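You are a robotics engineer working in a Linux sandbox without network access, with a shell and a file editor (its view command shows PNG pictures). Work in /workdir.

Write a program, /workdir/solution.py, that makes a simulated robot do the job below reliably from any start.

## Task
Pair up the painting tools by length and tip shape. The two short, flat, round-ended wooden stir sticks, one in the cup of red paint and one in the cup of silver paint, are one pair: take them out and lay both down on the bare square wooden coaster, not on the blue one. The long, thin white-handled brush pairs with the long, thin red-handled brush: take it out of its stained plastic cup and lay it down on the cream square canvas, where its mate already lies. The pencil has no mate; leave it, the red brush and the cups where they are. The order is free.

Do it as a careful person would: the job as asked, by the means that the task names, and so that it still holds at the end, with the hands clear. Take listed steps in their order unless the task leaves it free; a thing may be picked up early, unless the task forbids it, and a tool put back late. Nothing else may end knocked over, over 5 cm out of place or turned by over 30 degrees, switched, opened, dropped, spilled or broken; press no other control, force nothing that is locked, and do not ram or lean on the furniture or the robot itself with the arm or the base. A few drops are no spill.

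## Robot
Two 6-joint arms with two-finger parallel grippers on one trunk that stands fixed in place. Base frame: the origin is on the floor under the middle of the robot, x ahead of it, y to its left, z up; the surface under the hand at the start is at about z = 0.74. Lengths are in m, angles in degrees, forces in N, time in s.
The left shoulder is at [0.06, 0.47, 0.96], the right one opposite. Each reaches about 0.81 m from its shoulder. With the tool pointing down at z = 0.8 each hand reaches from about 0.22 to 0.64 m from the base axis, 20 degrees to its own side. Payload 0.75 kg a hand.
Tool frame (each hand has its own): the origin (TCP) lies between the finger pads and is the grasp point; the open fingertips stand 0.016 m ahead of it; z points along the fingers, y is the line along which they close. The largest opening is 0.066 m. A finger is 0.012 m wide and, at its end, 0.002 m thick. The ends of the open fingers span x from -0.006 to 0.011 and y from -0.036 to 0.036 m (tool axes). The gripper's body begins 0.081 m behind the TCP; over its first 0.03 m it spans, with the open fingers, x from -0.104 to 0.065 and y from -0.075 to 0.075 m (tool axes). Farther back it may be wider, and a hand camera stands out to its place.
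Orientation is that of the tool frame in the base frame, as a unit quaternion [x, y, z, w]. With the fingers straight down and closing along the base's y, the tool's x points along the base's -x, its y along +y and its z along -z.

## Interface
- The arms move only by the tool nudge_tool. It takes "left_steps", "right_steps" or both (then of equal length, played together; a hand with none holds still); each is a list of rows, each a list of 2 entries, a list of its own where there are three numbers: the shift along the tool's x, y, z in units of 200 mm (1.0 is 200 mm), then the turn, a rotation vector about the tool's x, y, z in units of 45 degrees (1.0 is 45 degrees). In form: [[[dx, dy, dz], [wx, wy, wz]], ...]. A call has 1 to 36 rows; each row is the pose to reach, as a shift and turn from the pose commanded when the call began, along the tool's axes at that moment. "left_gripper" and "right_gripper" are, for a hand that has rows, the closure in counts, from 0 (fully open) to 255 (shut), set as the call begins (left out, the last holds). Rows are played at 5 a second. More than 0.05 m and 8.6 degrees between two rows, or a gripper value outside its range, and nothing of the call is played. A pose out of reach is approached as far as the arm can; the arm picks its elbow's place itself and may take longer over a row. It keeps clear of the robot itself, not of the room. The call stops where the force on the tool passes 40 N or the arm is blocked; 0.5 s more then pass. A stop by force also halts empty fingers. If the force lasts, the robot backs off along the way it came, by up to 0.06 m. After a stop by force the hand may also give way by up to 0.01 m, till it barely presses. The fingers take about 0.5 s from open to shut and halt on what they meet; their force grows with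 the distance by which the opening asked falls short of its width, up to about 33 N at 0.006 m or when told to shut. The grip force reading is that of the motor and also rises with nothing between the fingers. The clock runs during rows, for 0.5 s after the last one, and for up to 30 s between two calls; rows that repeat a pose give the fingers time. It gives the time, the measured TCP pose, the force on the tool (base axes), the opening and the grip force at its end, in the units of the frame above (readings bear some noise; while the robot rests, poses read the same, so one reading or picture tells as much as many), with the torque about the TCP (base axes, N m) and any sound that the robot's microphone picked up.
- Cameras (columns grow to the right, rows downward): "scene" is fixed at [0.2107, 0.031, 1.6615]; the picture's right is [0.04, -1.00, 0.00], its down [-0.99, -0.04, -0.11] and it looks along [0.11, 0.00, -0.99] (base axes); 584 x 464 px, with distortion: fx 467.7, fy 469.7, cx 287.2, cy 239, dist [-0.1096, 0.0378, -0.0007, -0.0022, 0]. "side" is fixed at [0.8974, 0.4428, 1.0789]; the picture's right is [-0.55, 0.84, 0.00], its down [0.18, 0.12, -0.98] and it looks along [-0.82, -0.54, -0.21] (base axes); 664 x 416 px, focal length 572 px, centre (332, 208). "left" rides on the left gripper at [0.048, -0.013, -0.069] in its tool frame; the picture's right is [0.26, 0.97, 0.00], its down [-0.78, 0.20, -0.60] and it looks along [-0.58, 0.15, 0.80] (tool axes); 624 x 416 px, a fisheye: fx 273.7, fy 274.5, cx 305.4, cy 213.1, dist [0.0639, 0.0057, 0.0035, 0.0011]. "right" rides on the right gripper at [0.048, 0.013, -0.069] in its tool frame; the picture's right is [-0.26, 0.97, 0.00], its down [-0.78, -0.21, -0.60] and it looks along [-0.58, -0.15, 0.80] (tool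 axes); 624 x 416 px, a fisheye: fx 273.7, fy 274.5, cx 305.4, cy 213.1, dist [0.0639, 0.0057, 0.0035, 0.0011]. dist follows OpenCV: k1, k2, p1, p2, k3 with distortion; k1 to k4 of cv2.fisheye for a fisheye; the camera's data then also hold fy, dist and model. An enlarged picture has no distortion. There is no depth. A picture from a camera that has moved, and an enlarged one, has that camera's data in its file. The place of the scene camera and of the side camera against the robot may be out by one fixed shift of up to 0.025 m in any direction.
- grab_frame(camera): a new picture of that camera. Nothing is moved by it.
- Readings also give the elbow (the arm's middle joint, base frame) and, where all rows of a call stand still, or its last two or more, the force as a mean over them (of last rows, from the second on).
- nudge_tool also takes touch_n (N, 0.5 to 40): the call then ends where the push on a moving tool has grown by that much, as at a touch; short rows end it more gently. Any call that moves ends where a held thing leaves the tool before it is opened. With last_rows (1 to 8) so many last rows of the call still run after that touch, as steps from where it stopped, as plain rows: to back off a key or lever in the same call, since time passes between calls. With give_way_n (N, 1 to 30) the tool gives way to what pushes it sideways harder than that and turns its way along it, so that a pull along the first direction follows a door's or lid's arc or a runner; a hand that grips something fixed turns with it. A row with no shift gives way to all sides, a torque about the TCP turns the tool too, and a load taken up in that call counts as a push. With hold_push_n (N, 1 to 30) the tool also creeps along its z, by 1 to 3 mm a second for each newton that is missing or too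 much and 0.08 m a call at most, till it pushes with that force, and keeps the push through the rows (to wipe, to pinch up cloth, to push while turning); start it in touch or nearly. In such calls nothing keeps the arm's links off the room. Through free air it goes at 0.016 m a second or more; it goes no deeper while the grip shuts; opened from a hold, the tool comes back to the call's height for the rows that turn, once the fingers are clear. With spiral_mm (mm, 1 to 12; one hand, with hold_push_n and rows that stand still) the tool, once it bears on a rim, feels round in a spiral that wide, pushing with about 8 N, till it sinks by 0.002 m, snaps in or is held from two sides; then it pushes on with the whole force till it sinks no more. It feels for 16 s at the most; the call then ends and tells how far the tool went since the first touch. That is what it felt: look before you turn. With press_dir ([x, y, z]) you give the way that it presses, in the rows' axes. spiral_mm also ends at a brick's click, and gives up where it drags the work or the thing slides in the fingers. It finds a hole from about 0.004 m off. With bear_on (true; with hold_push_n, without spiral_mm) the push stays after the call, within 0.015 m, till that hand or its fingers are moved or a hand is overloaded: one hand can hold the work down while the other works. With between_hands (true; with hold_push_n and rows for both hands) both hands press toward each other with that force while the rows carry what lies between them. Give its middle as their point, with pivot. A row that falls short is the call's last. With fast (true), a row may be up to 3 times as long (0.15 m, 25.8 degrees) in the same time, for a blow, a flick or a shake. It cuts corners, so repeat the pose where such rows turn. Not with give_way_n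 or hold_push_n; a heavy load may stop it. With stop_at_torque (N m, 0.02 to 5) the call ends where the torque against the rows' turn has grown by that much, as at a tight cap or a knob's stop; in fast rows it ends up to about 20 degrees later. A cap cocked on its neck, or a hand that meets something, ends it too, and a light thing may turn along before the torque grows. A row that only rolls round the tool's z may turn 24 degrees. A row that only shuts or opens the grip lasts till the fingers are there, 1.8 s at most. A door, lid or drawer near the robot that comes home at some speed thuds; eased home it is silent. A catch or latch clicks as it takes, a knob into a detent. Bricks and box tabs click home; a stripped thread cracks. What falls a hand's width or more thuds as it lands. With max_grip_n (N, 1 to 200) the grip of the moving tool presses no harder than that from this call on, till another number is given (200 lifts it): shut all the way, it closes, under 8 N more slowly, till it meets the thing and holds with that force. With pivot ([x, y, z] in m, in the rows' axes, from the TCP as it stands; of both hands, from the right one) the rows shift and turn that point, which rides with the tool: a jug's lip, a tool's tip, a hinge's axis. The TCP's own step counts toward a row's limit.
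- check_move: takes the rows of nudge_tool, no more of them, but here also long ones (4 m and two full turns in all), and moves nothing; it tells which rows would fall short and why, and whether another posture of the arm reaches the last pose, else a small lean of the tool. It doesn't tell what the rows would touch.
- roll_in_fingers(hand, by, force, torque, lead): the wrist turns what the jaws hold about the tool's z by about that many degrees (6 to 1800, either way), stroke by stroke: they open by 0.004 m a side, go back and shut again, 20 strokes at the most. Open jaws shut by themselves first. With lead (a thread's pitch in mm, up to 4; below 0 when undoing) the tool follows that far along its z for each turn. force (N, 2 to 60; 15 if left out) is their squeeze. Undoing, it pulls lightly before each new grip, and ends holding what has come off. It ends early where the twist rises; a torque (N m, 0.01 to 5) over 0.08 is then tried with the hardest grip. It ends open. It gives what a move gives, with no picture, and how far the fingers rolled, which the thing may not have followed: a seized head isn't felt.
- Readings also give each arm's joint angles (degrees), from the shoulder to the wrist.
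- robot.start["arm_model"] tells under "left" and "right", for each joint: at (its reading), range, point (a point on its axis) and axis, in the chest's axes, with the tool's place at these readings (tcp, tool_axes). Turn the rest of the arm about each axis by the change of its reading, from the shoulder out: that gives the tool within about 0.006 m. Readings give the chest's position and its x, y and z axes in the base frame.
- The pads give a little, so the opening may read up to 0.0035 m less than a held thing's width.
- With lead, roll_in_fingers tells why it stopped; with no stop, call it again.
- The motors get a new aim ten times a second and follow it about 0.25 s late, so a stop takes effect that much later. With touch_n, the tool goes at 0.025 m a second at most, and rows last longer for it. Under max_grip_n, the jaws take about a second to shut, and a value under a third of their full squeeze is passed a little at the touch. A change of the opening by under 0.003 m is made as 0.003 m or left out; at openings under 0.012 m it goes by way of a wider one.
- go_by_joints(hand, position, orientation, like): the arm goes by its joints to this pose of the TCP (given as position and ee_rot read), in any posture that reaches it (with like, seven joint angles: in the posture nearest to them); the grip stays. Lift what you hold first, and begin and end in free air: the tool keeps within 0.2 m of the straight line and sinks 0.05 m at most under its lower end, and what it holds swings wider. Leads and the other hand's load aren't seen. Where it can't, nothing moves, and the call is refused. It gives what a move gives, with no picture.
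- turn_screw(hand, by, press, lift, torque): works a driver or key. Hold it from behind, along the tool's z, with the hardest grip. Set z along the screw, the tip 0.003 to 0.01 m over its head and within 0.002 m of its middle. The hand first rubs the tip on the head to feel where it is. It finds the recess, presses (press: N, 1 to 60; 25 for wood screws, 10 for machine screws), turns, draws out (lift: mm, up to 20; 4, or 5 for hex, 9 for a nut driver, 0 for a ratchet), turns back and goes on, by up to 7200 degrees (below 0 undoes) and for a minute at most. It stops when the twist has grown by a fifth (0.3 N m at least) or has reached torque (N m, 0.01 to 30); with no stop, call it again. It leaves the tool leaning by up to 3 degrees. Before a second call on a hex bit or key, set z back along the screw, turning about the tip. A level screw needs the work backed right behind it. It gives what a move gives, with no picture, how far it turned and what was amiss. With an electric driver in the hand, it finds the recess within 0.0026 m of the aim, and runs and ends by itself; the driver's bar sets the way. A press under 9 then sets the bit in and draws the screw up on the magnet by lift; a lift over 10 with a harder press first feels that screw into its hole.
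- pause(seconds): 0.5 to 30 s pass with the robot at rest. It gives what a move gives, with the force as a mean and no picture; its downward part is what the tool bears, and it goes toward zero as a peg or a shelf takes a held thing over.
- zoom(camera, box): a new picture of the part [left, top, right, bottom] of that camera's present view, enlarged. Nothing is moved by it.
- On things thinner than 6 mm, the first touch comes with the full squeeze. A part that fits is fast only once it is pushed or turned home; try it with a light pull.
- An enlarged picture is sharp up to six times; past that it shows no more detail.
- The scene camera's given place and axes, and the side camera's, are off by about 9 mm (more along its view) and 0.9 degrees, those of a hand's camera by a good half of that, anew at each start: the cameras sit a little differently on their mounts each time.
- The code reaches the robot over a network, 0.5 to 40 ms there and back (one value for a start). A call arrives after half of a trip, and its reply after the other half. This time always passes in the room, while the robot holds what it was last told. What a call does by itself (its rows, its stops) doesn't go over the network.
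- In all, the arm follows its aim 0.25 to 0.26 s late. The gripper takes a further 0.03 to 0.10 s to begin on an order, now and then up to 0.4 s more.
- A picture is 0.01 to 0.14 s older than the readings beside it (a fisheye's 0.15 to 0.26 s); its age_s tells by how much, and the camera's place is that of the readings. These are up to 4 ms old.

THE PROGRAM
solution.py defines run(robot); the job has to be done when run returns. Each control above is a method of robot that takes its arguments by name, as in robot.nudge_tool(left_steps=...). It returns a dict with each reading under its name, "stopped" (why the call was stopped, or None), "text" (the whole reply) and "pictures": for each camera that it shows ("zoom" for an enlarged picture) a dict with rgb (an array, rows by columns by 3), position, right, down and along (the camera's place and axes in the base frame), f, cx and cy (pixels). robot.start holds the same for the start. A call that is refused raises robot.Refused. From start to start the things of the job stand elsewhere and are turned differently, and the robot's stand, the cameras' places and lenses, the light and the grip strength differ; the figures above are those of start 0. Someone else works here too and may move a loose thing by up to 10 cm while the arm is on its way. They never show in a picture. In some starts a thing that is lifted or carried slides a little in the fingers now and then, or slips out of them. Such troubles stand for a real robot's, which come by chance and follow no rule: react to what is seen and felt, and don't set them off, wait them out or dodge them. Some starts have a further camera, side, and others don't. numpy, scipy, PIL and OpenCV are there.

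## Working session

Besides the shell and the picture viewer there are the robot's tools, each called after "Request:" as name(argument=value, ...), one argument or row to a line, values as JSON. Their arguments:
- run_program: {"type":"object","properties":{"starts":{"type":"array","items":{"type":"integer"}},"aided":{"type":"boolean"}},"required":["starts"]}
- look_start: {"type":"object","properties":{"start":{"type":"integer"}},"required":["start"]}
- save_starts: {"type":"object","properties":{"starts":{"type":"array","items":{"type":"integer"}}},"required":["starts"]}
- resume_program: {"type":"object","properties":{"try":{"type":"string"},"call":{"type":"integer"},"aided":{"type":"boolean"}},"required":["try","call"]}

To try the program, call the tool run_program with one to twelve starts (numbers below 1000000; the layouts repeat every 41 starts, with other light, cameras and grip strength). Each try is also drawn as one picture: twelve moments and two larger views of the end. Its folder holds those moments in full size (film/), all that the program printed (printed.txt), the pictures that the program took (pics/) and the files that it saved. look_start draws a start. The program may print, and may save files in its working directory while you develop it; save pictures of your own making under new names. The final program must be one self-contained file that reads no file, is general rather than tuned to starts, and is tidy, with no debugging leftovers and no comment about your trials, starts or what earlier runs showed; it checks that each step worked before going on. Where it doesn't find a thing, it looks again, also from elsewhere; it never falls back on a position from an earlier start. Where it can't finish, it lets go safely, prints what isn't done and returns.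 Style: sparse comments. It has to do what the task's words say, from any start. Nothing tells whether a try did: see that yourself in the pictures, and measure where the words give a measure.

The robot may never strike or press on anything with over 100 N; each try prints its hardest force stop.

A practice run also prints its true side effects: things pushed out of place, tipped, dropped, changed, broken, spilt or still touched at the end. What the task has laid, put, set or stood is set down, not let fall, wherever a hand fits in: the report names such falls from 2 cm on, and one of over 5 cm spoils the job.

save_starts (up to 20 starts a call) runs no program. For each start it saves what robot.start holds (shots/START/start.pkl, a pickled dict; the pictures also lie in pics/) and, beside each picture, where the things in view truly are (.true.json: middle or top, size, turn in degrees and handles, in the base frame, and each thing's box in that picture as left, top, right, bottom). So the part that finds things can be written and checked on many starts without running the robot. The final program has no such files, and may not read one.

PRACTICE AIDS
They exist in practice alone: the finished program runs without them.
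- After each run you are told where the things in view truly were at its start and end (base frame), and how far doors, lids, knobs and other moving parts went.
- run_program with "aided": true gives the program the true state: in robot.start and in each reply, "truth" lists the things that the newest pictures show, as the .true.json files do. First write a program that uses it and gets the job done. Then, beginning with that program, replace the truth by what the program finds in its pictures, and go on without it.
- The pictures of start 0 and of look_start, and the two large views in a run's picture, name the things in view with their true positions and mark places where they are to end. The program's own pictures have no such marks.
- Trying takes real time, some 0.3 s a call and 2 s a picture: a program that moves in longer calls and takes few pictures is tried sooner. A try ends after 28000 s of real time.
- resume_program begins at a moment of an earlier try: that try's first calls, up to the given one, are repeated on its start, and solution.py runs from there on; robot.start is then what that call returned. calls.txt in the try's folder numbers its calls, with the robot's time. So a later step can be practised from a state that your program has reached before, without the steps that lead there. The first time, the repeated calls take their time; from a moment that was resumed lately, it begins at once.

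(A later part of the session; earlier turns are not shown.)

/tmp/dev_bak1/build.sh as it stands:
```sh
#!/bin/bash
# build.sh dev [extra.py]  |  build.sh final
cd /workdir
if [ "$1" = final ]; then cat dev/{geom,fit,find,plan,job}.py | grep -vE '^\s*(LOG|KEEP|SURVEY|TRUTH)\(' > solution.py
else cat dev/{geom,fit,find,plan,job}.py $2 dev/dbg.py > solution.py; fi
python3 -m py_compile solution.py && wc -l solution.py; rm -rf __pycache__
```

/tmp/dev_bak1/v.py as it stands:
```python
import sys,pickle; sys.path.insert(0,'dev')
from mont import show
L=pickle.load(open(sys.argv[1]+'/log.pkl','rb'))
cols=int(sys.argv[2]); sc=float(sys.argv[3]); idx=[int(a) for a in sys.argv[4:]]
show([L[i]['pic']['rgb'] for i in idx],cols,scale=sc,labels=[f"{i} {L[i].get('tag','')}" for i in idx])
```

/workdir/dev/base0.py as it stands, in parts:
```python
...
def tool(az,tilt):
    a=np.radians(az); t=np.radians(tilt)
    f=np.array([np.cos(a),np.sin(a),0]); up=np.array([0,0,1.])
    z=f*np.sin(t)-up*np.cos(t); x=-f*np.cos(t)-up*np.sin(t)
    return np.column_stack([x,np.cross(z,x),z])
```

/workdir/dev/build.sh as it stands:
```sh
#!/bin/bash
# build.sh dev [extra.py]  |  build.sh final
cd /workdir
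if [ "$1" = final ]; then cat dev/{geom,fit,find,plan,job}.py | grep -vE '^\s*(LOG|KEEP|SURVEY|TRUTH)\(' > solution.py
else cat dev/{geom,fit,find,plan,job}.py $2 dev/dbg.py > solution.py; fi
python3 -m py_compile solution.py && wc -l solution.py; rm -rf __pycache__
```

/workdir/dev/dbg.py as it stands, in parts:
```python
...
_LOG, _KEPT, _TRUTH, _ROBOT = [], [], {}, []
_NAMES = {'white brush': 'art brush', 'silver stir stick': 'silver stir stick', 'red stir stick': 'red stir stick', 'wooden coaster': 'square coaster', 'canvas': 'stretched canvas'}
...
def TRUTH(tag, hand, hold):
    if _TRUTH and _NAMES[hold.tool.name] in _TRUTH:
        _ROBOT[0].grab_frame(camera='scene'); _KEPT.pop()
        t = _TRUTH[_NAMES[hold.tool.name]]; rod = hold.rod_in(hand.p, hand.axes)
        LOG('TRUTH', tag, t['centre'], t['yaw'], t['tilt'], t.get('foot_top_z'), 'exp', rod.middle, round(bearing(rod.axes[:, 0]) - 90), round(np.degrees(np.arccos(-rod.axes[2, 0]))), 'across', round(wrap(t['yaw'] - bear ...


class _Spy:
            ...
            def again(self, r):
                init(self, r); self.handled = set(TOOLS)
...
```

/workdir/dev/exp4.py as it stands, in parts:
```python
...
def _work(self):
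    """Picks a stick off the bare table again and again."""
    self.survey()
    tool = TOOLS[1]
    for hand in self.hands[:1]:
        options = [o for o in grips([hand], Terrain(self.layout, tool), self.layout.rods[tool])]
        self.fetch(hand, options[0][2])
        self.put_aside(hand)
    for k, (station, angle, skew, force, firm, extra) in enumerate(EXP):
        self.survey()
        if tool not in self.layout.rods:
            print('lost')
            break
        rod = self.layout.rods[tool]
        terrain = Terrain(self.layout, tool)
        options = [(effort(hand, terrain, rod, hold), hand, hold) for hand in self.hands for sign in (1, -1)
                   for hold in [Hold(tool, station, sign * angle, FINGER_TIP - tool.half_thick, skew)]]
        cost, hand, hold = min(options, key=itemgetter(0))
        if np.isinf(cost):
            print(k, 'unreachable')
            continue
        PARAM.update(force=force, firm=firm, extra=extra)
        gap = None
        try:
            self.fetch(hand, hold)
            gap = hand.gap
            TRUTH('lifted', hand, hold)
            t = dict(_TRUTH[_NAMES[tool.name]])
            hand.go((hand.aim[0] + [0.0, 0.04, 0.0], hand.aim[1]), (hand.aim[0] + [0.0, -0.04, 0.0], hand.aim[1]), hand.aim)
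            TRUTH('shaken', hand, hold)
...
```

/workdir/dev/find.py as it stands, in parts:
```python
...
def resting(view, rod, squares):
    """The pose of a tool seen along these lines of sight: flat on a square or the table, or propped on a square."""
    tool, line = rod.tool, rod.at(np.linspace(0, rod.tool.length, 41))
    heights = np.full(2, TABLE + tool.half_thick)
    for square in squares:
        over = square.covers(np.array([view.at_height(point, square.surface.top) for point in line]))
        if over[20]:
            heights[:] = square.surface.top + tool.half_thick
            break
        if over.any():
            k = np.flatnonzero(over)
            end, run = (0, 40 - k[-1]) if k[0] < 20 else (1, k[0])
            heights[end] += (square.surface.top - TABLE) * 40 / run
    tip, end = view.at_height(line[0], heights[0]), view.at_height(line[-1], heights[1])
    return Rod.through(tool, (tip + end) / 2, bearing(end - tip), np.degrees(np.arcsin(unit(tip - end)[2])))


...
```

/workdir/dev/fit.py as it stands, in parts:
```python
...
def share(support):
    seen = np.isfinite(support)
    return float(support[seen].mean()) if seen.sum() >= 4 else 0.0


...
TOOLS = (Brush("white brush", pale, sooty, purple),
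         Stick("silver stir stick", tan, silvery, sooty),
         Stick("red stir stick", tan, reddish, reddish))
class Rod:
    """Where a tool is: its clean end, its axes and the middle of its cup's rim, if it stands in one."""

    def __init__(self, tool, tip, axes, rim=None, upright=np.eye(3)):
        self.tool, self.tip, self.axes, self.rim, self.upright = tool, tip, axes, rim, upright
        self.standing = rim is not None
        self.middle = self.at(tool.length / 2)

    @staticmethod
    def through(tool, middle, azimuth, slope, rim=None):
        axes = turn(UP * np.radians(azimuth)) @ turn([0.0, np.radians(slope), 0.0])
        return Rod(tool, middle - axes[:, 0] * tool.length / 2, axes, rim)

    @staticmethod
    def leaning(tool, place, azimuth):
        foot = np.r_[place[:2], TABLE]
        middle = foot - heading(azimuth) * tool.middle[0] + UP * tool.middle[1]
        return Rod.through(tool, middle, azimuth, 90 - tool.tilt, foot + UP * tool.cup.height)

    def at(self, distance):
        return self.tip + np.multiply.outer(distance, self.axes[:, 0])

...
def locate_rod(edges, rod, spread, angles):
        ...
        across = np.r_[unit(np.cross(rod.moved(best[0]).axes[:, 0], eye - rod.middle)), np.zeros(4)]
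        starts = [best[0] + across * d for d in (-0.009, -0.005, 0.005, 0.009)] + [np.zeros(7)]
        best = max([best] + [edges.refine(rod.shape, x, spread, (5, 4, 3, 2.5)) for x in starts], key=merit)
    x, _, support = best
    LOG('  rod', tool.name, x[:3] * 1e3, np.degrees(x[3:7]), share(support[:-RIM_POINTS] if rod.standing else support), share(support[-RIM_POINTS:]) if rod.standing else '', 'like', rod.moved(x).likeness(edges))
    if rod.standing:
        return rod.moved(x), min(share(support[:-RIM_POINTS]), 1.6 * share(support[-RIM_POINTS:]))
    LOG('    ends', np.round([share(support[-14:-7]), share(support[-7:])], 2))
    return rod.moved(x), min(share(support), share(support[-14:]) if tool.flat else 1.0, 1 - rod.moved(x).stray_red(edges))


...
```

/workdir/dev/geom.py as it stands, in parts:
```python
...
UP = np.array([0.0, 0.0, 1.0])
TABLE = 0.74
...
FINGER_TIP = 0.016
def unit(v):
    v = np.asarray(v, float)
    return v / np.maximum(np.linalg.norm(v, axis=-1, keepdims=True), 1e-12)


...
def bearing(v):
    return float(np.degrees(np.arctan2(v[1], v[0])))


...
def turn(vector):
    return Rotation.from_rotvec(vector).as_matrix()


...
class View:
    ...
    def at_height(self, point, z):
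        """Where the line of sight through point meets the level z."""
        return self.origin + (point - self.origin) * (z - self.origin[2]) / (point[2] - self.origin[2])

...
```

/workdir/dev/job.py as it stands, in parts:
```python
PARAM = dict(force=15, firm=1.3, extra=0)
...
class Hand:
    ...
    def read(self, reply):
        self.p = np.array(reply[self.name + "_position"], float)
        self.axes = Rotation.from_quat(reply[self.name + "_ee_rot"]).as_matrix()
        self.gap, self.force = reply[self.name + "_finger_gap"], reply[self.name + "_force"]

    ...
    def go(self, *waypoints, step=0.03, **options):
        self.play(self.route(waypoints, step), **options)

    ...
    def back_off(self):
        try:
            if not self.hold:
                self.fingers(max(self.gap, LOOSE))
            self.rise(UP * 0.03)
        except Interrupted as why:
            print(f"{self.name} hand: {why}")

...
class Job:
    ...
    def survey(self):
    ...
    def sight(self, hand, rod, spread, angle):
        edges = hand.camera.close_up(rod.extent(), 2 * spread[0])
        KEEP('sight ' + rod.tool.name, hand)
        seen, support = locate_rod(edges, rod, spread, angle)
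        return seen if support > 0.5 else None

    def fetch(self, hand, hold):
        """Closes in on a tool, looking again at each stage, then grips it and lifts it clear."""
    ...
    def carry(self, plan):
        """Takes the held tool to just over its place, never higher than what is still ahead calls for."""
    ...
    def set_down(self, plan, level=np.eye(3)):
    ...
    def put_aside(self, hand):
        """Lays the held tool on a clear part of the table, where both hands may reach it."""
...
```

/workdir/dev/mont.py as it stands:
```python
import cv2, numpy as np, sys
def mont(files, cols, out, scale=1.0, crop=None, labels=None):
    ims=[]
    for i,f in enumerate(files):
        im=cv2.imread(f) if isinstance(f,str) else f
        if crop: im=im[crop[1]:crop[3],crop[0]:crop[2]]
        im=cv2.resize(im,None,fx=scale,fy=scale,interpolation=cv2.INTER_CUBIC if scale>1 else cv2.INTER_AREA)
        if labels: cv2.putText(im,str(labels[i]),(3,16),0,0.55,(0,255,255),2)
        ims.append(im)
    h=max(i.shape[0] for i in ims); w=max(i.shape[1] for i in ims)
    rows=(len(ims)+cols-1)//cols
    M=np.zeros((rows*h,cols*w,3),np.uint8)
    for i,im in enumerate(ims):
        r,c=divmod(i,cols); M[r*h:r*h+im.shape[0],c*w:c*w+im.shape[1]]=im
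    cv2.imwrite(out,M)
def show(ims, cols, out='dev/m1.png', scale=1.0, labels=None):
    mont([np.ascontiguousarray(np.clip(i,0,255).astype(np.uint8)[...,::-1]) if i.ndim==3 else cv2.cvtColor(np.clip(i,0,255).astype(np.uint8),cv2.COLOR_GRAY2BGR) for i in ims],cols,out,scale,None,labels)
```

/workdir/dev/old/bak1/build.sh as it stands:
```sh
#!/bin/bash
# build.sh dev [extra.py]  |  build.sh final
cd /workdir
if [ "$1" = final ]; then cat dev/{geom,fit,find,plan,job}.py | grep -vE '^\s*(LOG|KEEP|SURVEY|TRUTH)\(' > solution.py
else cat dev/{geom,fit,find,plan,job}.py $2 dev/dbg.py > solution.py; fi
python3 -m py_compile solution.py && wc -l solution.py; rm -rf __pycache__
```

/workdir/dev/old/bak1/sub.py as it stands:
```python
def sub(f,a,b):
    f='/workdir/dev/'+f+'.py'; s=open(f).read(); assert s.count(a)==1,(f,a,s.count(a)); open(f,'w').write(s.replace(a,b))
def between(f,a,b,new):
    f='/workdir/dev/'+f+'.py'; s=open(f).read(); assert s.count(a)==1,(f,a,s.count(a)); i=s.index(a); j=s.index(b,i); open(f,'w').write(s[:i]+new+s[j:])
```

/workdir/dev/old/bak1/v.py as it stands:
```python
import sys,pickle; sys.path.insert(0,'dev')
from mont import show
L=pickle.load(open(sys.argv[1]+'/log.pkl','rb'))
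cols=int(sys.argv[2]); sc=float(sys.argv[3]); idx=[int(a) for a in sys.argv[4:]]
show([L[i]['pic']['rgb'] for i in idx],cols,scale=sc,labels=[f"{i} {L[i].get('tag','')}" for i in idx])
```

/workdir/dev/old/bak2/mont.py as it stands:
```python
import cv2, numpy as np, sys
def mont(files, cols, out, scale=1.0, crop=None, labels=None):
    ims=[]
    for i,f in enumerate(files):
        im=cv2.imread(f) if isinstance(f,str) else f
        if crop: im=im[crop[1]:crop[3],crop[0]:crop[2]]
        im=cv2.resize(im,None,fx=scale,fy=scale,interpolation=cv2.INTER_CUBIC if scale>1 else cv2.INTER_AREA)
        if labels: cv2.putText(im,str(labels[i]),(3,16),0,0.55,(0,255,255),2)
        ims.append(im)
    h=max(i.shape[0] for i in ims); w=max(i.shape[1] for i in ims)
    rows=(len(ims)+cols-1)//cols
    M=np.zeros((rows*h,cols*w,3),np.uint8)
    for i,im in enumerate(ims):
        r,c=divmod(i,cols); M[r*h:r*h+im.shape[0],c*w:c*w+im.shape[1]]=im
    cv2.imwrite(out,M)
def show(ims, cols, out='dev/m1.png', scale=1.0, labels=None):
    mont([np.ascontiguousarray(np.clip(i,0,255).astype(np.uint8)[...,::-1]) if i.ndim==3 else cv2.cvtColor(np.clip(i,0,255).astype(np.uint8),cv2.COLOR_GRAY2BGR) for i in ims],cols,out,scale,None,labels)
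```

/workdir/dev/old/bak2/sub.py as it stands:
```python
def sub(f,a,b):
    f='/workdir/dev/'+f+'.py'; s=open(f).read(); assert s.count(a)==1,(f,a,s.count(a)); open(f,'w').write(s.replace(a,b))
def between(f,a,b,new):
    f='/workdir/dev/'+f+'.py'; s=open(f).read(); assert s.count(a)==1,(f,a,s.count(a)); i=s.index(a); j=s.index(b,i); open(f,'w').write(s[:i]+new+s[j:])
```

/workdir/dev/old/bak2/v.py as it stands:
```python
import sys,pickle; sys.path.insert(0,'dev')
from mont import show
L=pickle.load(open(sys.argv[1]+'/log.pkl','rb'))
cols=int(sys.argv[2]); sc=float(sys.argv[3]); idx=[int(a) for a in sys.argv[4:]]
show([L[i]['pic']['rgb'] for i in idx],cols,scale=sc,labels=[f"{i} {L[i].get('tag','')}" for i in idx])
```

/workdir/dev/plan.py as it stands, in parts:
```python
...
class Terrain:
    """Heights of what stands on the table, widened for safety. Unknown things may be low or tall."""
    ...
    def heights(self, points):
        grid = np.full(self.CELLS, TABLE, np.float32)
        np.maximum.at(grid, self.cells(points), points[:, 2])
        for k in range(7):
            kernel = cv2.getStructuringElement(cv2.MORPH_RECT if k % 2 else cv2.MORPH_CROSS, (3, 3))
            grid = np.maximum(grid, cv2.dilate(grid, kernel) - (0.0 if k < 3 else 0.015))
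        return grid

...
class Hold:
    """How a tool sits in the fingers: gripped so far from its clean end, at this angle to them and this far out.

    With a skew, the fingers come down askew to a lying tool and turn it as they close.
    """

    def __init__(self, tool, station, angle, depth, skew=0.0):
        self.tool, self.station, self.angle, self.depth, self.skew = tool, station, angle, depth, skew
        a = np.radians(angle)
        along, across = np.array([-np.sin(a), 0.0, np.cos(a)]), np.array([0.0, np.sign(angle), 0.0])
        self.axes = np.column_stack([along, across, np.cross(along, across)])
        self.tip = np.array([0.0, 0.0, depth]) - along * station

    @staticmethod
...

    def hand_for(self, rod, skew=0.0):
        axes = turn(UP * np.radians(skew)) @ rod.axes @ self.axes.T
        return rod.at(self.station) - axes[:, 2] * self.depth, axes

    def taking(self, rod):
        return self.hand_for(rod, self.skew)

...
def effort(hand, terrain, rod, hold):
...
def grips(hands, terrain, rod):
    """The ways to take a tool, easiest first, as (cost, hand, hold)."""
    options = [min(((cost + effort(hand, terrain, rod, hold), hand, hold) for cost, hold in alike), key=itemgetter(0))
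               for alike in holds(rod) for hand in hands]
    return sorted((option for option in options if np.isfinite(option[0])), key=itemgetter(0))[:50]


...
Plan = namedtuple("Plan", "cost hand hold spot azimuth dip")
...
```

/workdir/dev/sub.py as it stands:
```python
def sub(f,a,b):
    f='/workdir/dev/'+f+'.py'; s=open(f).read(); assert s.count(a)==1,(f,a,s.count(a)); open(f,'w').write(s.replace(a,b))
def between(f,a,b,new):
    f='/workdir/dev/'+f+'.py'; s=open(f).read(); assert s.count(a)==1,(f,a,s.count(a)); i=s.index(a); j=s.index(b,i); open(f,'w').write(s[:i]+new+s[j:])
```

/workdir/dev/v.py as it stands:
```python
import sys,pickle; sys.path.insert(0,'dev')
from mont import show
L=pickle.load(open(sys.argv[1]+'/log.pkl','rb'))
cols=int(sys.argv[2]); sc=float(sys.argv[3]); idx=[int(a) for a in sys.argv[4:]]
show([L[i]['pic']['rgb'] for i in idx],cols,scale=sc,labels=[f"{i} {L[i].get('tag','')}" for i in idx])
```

```bash
cd /workdir; python3 dev/v.py runs/015_start13 4 0.6 19 27 47 62; sed -n '104,116p' runs/015_start13/log.txt | cut -c1-150;  grep -nE "pic.*zoom.*right" -A2 runs/015_start4/log.txt | sed -n '10,14p' | cut -c1-150; grep -E "SEEN silver" runs/015_start*/log.txt | cut -c1-150 | head -20
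```

```text
SEEN silver stir stick [0.423 0.004 0.741] 87 False False err [ 0.221  8.289 -0.   ] -2.0 90
SEEN red stir stick [ 0.296 -0.002  0.791] 39 True False err [-0.019  9.395  0.   ] -45.0 36
  move right 20 [ 0.423 -0.013  0.851] [0.746 0.089 9.5  ] 0.6923 0.066 [5.3, 7.0, 5.4] None 62.9
  pic 18 call 43 zoom {'camera': 'right', 'box': [176, 0, 413, 237]}
  rod silver stir stick [-1.503 -9.589  4.438] [ 5.47  -0.823  3.135 -1.659] 0.6663  like 0.8208
    ends [0.93 0.8 ]
  move right 5 [ 0.414 -0.031  0.775] [ -4.687  -2.937 -16.898] 2.0099 0.066 [18.2, 23.4, -6.6] None 65.1
  move right 3 [ 0.42  -0.026  0.8  ] [ -3.92   -1.362 -18.096] 1.8122 0.066 [16.0, 20.6, -5.0] None 66.2
  pic 19 call 46 zoom {'camera': 'right', 'box': [157, 0, 428, 271]}
  rod silver stir stick [-1.59  -0.004 -0.016] [-0.002  0.005 -0.036  0.029] 0.0015  like 0.0
    ends [0. 0.]
  move right 3 [ 0.42  -0.026  0.801] [ -3.82   -1.562 -17.796] 1.6992 0.066 [15.4, 18.0, -5.1] None 67.7
  move right 4 [ 0.42  -0.027  0.827] [ -4.52   -2.462 -21.496] 2.1451 0.066 [1.0, 2.0, -9.1] None 69.0
39-  centre [ 0.037 -0.554  0.085]
--
103:  pic 17 call 41 zoom {'camera': 'right', 'box': [202, 17, 414, 229]}
104-  rod silver stir stick [-1.753 -3.102 18.961] [ 1.603  1.899 -2.885  2.35 ] 0.7941  like 0.8218
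105-    ends [0.98 0.01]
runs/015_start13/log.txt:SEEN silver stir stick [ 0.34  -0.164  0.791] 98 True False err [ 6.593 13.211  0.   ] 11.0 36
runs/015_start13/log.txt:SEEN silver stir stick [0.423 0.004 0.741] 87 False False err [ 0.221  8.289 -0.   ] -2.0 90
runs/015_start13/log.txt:SEEN silver stir stick [ 0.465 -0.055  0.741] 84 False False err [0.489 7.437 0.   ] -5.0 90
runs/015_start13/log.txt:SEEN silver stir stick [ 0.463 -0.048  0.741] 80 False False err [0.711 7.829 0.   ] -9.0 90
runs/015_start13/log.txt:SEEN silver stir stick [ 0.458 -0.047  0.741] 77 False False err [0.152 8.169 0.   ] -12.0 90
runs/015_start13/log.txt:SEEN silver stir stick [ 0.458 -0.047  0.741] 77 False False err [0.175 8.222 0.   ] -12.0 90
runs/015_start13/log.txt:SEEN silver stir stick [ 0.458 -0.047  0.741] 77 False False err [ 0.148  8.142 -0.   ] -12.0 90
runs/015_start13/log.txt:SEEN silver stir stick [ 0.456 -0.046  0.741] 73 False False err [0.45  7.436 0.   ] -16.0 90
runs/015_start13/log.txt:SEEN silver stir stick [ 0.453 -0.041  0.741] 70 False False err [-0.001  8.111 -0.   ] -19.0 90
runs/015_start13/log.txt:SEEN silver stir stick [ 0.454 -0.039  0.741] 66 False False err [1.096 7.556 0.   ] -23.0 90
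runs/015_start13/log.txt:SEEN silver stir stick [ 0.466 -0.071  0.741] 64 False False err [1.026 6.871 0.   ] 155.0 90
runs/015_start4/log.txt:SEEN silver stir stick [ 0.358 -0.211  0.791] 99 True False err [ 24.951 -33.985   0.   ] 11.0 36
runs/015_start4/log.txt:SEEN silver stir stick [ 0.389 -0.004  0.741] 121 False False err [-3.156  1.477  0.   ] 31.0 90
runs/015_start4/log.txt:SEEN silver stir stick [ 0.388 -0.002  0.741] 121 False False err [-4.119  3.373  0.   ] 31.0 90
runs/015_start4/log.txt:SEEN silver stir stick [0.381 0.001 0.741] 123 False False err [-4.1    3.334  0.   ] 33.0 90
runs/015_start4/log.txt:SEEN silver stir stick [0.371 0.003 0.741] 126 False False err [-4.037  1.789  0.   ] 36.0 90
runs/015_start4/log.txt:SEEN silver stir stick [0.363 0.012 0.741] 128 False False err [-4.558  3.119  0.   ] 37.0 90
runs/015_start4/log.txt:SEEN silver stir stick [0.363 0.012 0.741] 128 False False err [-4.539  3.125  0.   ] 37.0 90
runs/015_start4/log.txt:SEEN silver stir stick [0.363 0.012 0.741] 128 False False err [-4.548  3.099  0.   ] 37.0 90
runs/015_start4/log.txt:SEEN silver stir stick [0.35  0.017 0.741] 130 False False err [-4.987  2.942  0.   ] 40.0 90
```

View /workdir/dev/m1.png

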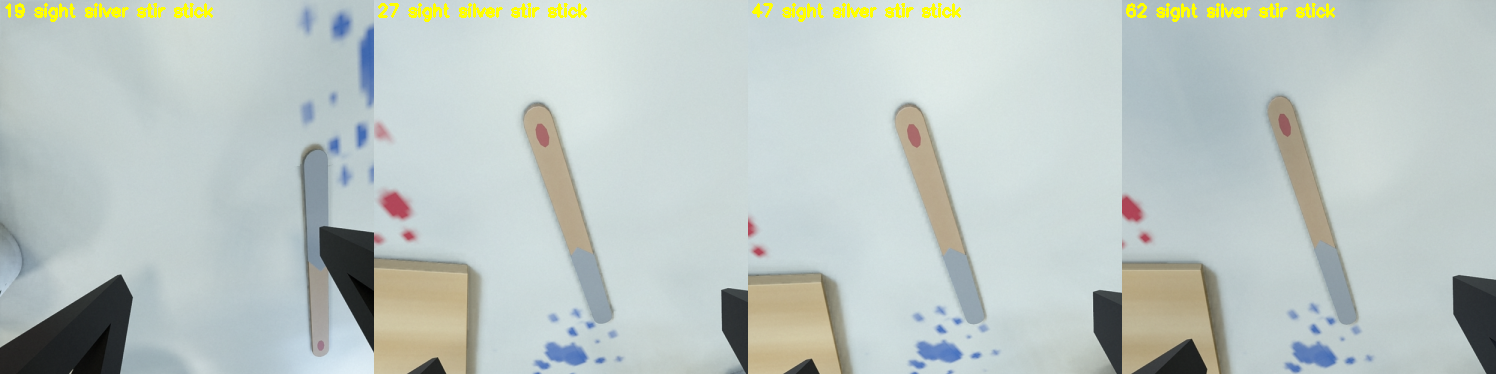

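```bash
cd /workdir; python3 - <<'E'
import pickle
L=pickle.load(open('runs/015_start13/log.pkl','rb'))
for i in (12,17,18,19,20):
    k=L[i]; print(i,k['cam'],k['n'],k['read']['time_s'],k['read']['right_position'],k['read']['right_joint angles'],k['read']['right_force'],k['truth']['silver stir stick']['centre'],k['truth']['silver stir stick']['yaw'])
E
sed -n '42,50p' runs/015_start13/calls.txt | cut -c1-200; ls runs/015_start13 runs/015_start13/film; python3 dev/v.py runs/015_start13 3 0.8 18 19 20
```

```text
12 scene 36 48.5 [0.2679, -0.5775, 1.0421] [-28.5, -22.8, 0.0, 116.3, 1.3, 87.7, -28.5] [-2.3, 2.8, -9.3] [0.423, -0.004, 0.741] -2.0
17 scene 41 48.5 [0.2679, -0.5775, 1.0421] [-28.5, -22.8, 0.0, 116.3, 1.3, 87.7, -28.5] [-2.3, 2.8, -9.3] [0.423, -0.004, 0.741] -2.0
18 right 43 62.9 [0.4231, -0.0126, 0.8505] [51.6, 56.2, 0.0, 39.0, -0.1, 84.0, 144.6] [5.3, 7.0, 5.4] [0.423, -0.004, 0.741] -2.0
19 right 46 66.2 [0.4202, -0.0262, 0.8003] [50.3, 50.7, 0.0, 59.9, 2.0, 63.4, 139.3] [16.0, 20.6, -5.0] [0.465, -0.062, 0.741] -5.0
20 scene 50 73.7 [0.2675, -0.5792, 1.0472] [-28.8, -23.2, 0.0, 115.5, 1.2, 88.2, -28.7] [-5.4, 5.2, -8.6] [0.465, -0.062, 0.741] -5.0
42 62.9 s nudge_tool
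43 63.0 s zoom
44 65.1 s nudge_tool
45 66.2 s nudge_tool
46 66.2 s zoom
47 67.7 s nudge_tool
48 69.0 s nudge_tool
49 73.7 s nudge_tool
50 73.8 s grab_frame
runs/015_start13:
calls.txt
film
film.png
log.pkl
log.txt
pics
printed.txt
solution.py

runs/015_start13/film:
00_0s.png
01_39s.png
02_106s.png
03_148s.png
04_180s.png
05_236s.png
06_286s.png
07_326s.png
08_340s.png
09_377s.png
10_421s.png
11_433s.png
```

View /workdir/dev/m1.png

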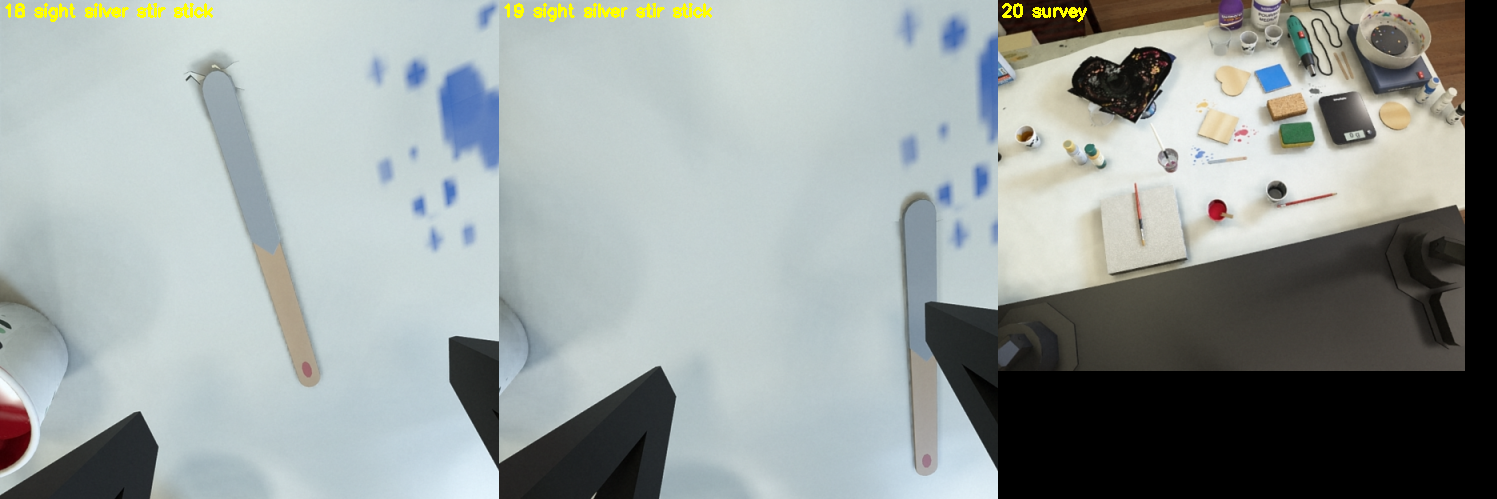

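```bash
cd /workdir; grep -nE "DROP|call .*grab_frame.*scene|^PLAN red" runs/014_start13/log.txt | sed -n '/DROP red/,$p' | head -4; grep -B3 "^DROP red" runs/014_start13/log.txt | cut -c1-100; python3 - <<'E'
import pickle
L=pickle.load(open('/workdir/runs/014_start13/log.pkl','rb'))
for i,k in enumerate(L):
    if k['tag']=='survey' and k['cam']=='scene' and 100<i<180: print(i,k['n'],k['read']['time_s'],k['truth']['red stir stick']['centre'])
E
cat > /tmp/e.py <<'E'
exec(open('/workdir/dev/sub.py').read())
sub('plan','''    With a skew, the fingers come down askew to a lying tool and turn it as they close.
''','''    With a skew, the fingers come down askew to a lying tool and turn it as they close.
    With a cant, they lean to one side.
''')
sub('plan','''        self.tool, self.station, self.angle, self.depth, self.skew = tool, station, angle, depth, skew
''','''        self.tool, self.station, self.angle, self.depth, self.skew, self.cant = tool, station, angle, depth, skew, 0.0
''')
sub('plan','''    def hand_for(self, rod, skew=0.0):
        axes = turn(UP * np.radians(skew)) @ rod.axes @ self.axes.T
''','''    def hand_for(self, rod, skew=0.0, cant=0.0):
        axes = turn(UP * np.radians(skew)) @ rod.axes @ turn([np.radians(cant), 0.0, 0.0]) @ self.axes.T
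''')
sub('plan','self.hand_for(rod, self.skew)','self.hand_for(rod, self.skew, self.cant)')
sub('job','''        return seen if support > 0.5 else None''','''        if support < 0.5:
            return None
        return seen if seen.standing else Rod.between(seen.tool, seen.tip, seen.at(seen.tool.length))''')
sub('fit','''    @staticmethod
    def leaning(''','''    @staticmethod
    def between(tool, tip, end):
        return Rod.through(tool, (tip + end) / 2, bearing(end - tip), np.degrees(np.arcsin(unit(tip - end)[2])))

    @staticmethod
    def leaning(''')
sub('find','''    tip, end = view.at_height(line[0], heights[0]), view.at_height(line[-1], heights[1])
    return Rod.through(tool, (tip + end) / 2, bearing(end - tip), np.degrees(np.arcsin(unit(tip - end)[2])))''',
'''    return Rod.between(tool, view.at_height(line[0], heights[0]), view.at_height(line[-1], heights[1]))''')
sub('fit','share(support[-14:]) if tool.flat else 1.0,','share(support[-14:]) + 0.15 if tool.flat else 1.0,')
E
python3 /tmp/e.py
python3 - <<'E'
s=open('/workdir/dev/exp4.py').read()
s=s.replace('''    tool = TOOLS[1]
    for hand in self.hands[:1]:
        options = [o for o in grips([hand], Terrain(self.layout, tool), self.layout.rods[tool])]
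        self.fetch(hand, options[0][2])
        self.put_aside(hand)
''','''    tool = TOOLS[2]
''').replace("        PARAM.update(","        hold.cant = extra\n        PARAM.update(")
s=s[:s.index('EXP = [')]+'''EXP = [(0.04, 66, 0, 15, 1.3, 0), (0.04, 66, 0, 15, 1.3, 5), (0.04, 66, 0, 15, 1.3, -5), (0.057, 66, 0, 15, 1.3, 0), (0.04, 66, 0, 6, 1.3, 0), (0.04, 90, 0, 15, 1.3, 0), (0.04, 66, 0, 15, 3.0, 0),
  (0.04, 66, 0, 15, 1.3, 10), (0.04, 66, 0, 15, 1.3, -10), (0.057, 90, 0, 15, 1.3, 0)]
'''
open('/workdir/dev/exp5.py','w').write(s)
E
bash dev/build.sh dev dev/exp5.py
```

```text
676:DROP red stir stick 12 21 [ 0.434 -0.045  0.808]
682:  pic 128 call 237 grab_frame {'camera': 'scene'}
743:  pic 141 call 250 grab_frame {'camera': 'scene'}
812:PLAN red stir stick 50 right 66 0.0399 0 [ 0.576 -0.038  0.746] 384.289 0.0 15.3697
carry heights [97 97 95 93 85 56 25 22 20 17 14 11  7  6  6  6  6  6  6  6  6]
  move right 2 [ 0.265 -0.037  0.894] [  0.412  -3.132 -17.322] 1.9129 0.0073 [0.2, -1.3, -8.9] None
  move right 15 [ 0.434 -0.045  0.808] [-2.397  0.289  3.84 ] 0.3291 0.0073 [-12.6, -17.5, 3.6] None
DROP red stir stick 12 21 [ 0.434 -0.045  0.808]
113 207 291.0 [0.296, -0.011, 0.791]
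128 237 335.9 [0.461, -0.033, 0.741]
141 250 335.9 [0.461, -0.033, 0.741]
158 285 401.8 [0.458, -0.037, 0.741]
172 299 401.8 [0.458, -0.037, 0.741]
1629 solution.py
```

Request:
resume_program(
  try="014_start13",
  call=237,
  aided=true,
)

```text
start 13: the program ran to its end; ended at 945 s after 487 calls; force stops 0; side effects: none; picture: runs/016_start13/film.png
truly, at the start (base frame, m): red stir stick middle [0.296, -0.011, 0.791], turned -45.0 degrees; square coaster middle [0.579, -0.06, 0.743], turned -34.0 degrees; silver stir stick middle [0.333, -0.177, 0.791], turned 11.0 degrees; art brush middle [0.504, 0.108, 0.814], turned 110.0 degrees; stretched canvas middle [0.31, 0.2, 0.758], turned -90.0 degrees; craft brush middle [0.348, 0.2, 0.78], turned -90.0 degrees; gold paint flip lid middle [0.532, 0.296, 0.836], turned to -0.0 degrees (shut 0.0, open 150.0); gold paint cap middle [0.532, 0.296, 0.824], turned -1.0 degrees; stained cup middle [0.48, 0.1, 0.771], turned -90.0 degrees; silver paint cup middle [0.33, -0.16, 0.768], turned -90.0 degrees; gold paint bottle middle [0.532, 0.296, 0.784], turned -1.0 degrees; pearl paint flip lid middle [0.557, 0.352, 0.836], turned to -0.0 degrees (shut 0.0, open 150.0); red paint cup middle [0.31, 0.0, 0.768], turned -30.0 degrees; pearl paint cap middle [0.557, 0.352, 0.824], turned -5.0 degrees; pencil middle [0.3, -0.25, 0.744], turned -90.0 degrees; pearl paint bottle middle [0.557, 0.352, 0.784], turned -5.0 degrees
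truly, at the end (base frame, m): red stir stick middle [0.461, -0.026, 0.741], turned -78.0 degrees; square coaster middle [0.579, -0.06, 0.743], turned -34.0 degrees; silver stir stick middle [0.456, -0.144, 0.741], turned -23.0 degrees; art brush middle [0.304, 0.163, 0.78], turned 76.0 degrees; stretched canvas middle [0.31, 0.198, 0.758], turned -90.0 degrees; black paint flip lid middle [0.455, -0.785, 0.836], turned to -0.0 degrees (shut 0.0, open 150.0); kitchen scale tare button middle [0.458, -0.49, 0.759], slid to -0.0 (shut 0.0, open 0.002); black paint cap middle [0.455, -0.785, 0.824], turned -115.0 degrees; white paint flip lid middle [0.501, -0.75, 0.836], turned to -0.0 degrees (shut 0.0, open 150.0); white paint cap middle [0.501, -0.75, 0.824], turned -101.0 degrees; blue paint flip lid middle [0.547, -0.715, 0.836], turned to -0.0 degrees (shut 0.0, open 150.0); blue paint cap middle [0.547, -0.715, 0.824], turned -87.0 degrees; round blank middle [0.505, -0.605, 0.743], turned -90.0 degrees; black paint bottle middle [0.455, -0.785, 0.784], turned -115.0 degrees; white paint bottle middle [0.501, -0.75, 0.784], turned -101.0 degrees; kitchen scale middle [0.523, -0.445, 0.749], turned -90.0 degrees
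truly, parts that move: gold paint flip lid turns from 0 (shut) to 150 (open) degrees: -0 at the start, -0 to -0 on the way, -0 at the end; pearl paint flip lid turns from 0 (shut) to 150 (open) degrees: -0 at the start, -0 to -0 on the way, -0 at the end; black paint flip lid turns from 0 (shut) to 150 (open) degrees: -0 at the start, -0 to -0 on the way, -0 at the end; kitchen scale tare button slides from 0 (shut) to 2 (open) mm: -0 at the start, -0 to -0 on the way, -0 at the end; white paint flip lid turns from 0 (shut) to 150 (open) degrees: -0 at the start, -0 to -0 on the way, -0 at the end; blue paint flip lid turns from 0 (shut) to 150 (open) degrees: -0 at the start, -0 to -0 on the way, -0 at the end; heat tool switch turns from 9 (shut) to -9 (open) degrees: 9 at the start, 9 to 9 on the way, 9 at the end
0 (0.04, 66, 0, 15, 1.3, 0) right 66 FAIL it slipped out of the fingers None
1 unreachable
2 unreachable
3 (0.057, 66, 0, 15, 1.3, 0) right 66 OK gap 0.0086 depth 19.5 tilt 89 91 [0.79, 0.794]
4 unreachable
5 unreachable
6 unreachable
7 unreachable
8 unreachable
9 unreachable
```

```bash
cd /workdir; cat > dev/exp4.py <<'E'


def _work(self):
    """Picks a stick off the bare table again and again."""
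    self.survey()
    tool = TOOLS[1]
    hand = self.hands[0]
    options = grips([hand], Terrain(self.layout, tool), self.layout.rods[tool])
    self.fetch(hand, options[0][2])
    ref = self.cups[tool]
    spot = np.r_[ref[0] + 0.09, ref[1] + 0.015, TABLE]
    home = lambda: Plan(0, hand, hand.hold, spot, 60.0 if hand.hold.angle > 0 else 240.0, 0.0)
    self.carry(home()); self.set_down(home())
    for k, (station, angle, skew, force, firm, extra) in enumerate(EXP):
        for attempt in range(2):
            self.survey()
            if tool not in self.layout.rods:
                print('lost')
                return
            rod = self.layout.rods[tool]
            hold = Hold(tool, station, angle, FINGER_TIP - tool.half_thick, skew)
            hold.cant = extra
            if np.isinf(effort(hand, Terrain(self.layout, tool), rod, hold)):
                print(k, 'unreachable')
                break
            PARAM.update(force=force, firm=firm)
            gap, stage = None, 'fetch'
            try:
                self.fetch(hand, hold)
                gap, stage = hand.gap, 'shake'
                TRUTH('lifted', hand, hold)
                t = dict(_TRUTH[_NAMES[tool.name]])
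                hand.go((hand.aim[0] + [0.02, -0.02, 0.0], hand.aim[1]), (hand.aim[0] + [0.0, -0.0, 0.02], turn(UP * 0.3) @ hand.aim[1]), (hand.aim[0] + [0.0, 0.03, 0.0], turn(-UP * 0.3) @ hand.aim[1]), hand.aim)
                TRUTH('shaken', hand, hold)
                t2 = dict(_TRUTH[_NAMES[tool.name]])
                print(EXP[k], 'OK', gap, 'depth %.0f' % (hand.hold.depth * 1e3), 'tilt', t['tilt'], t2['tilt'])
                stage = 'down'
                self.set_down(home())
            except Interrupted as why:
                print(EXP[k], 'FAIL', stage, why, gap)
                hand.back_off()
                if 'seen' in str(why):
                    continue
            break


Job.work = _work
EXP = [(0.057, 66, 0, 15, 1.3, 0), (0.04, 66, 0, 15, 1.3, 0), (0.025, 66, 0, 15, 1.3, 0), (0.014, 66, 0, 15, 1.3, 0), (0.025, 50, 0, 15, 1.3, 0), (0.025, 90, 0, 15, 1.3, 0),
       (0.025, 66, 0, 15, 1.3, 6), (0.025, 66, 0, 15, 1.3, -6), (0.025, 66, 0, 7, 1.3, 0), (0.025, 66, 25, 15, 1.3, 0)]
E
bash dev/build.sh dev dev/exp4.py
```

```text
1635 solution.py
```

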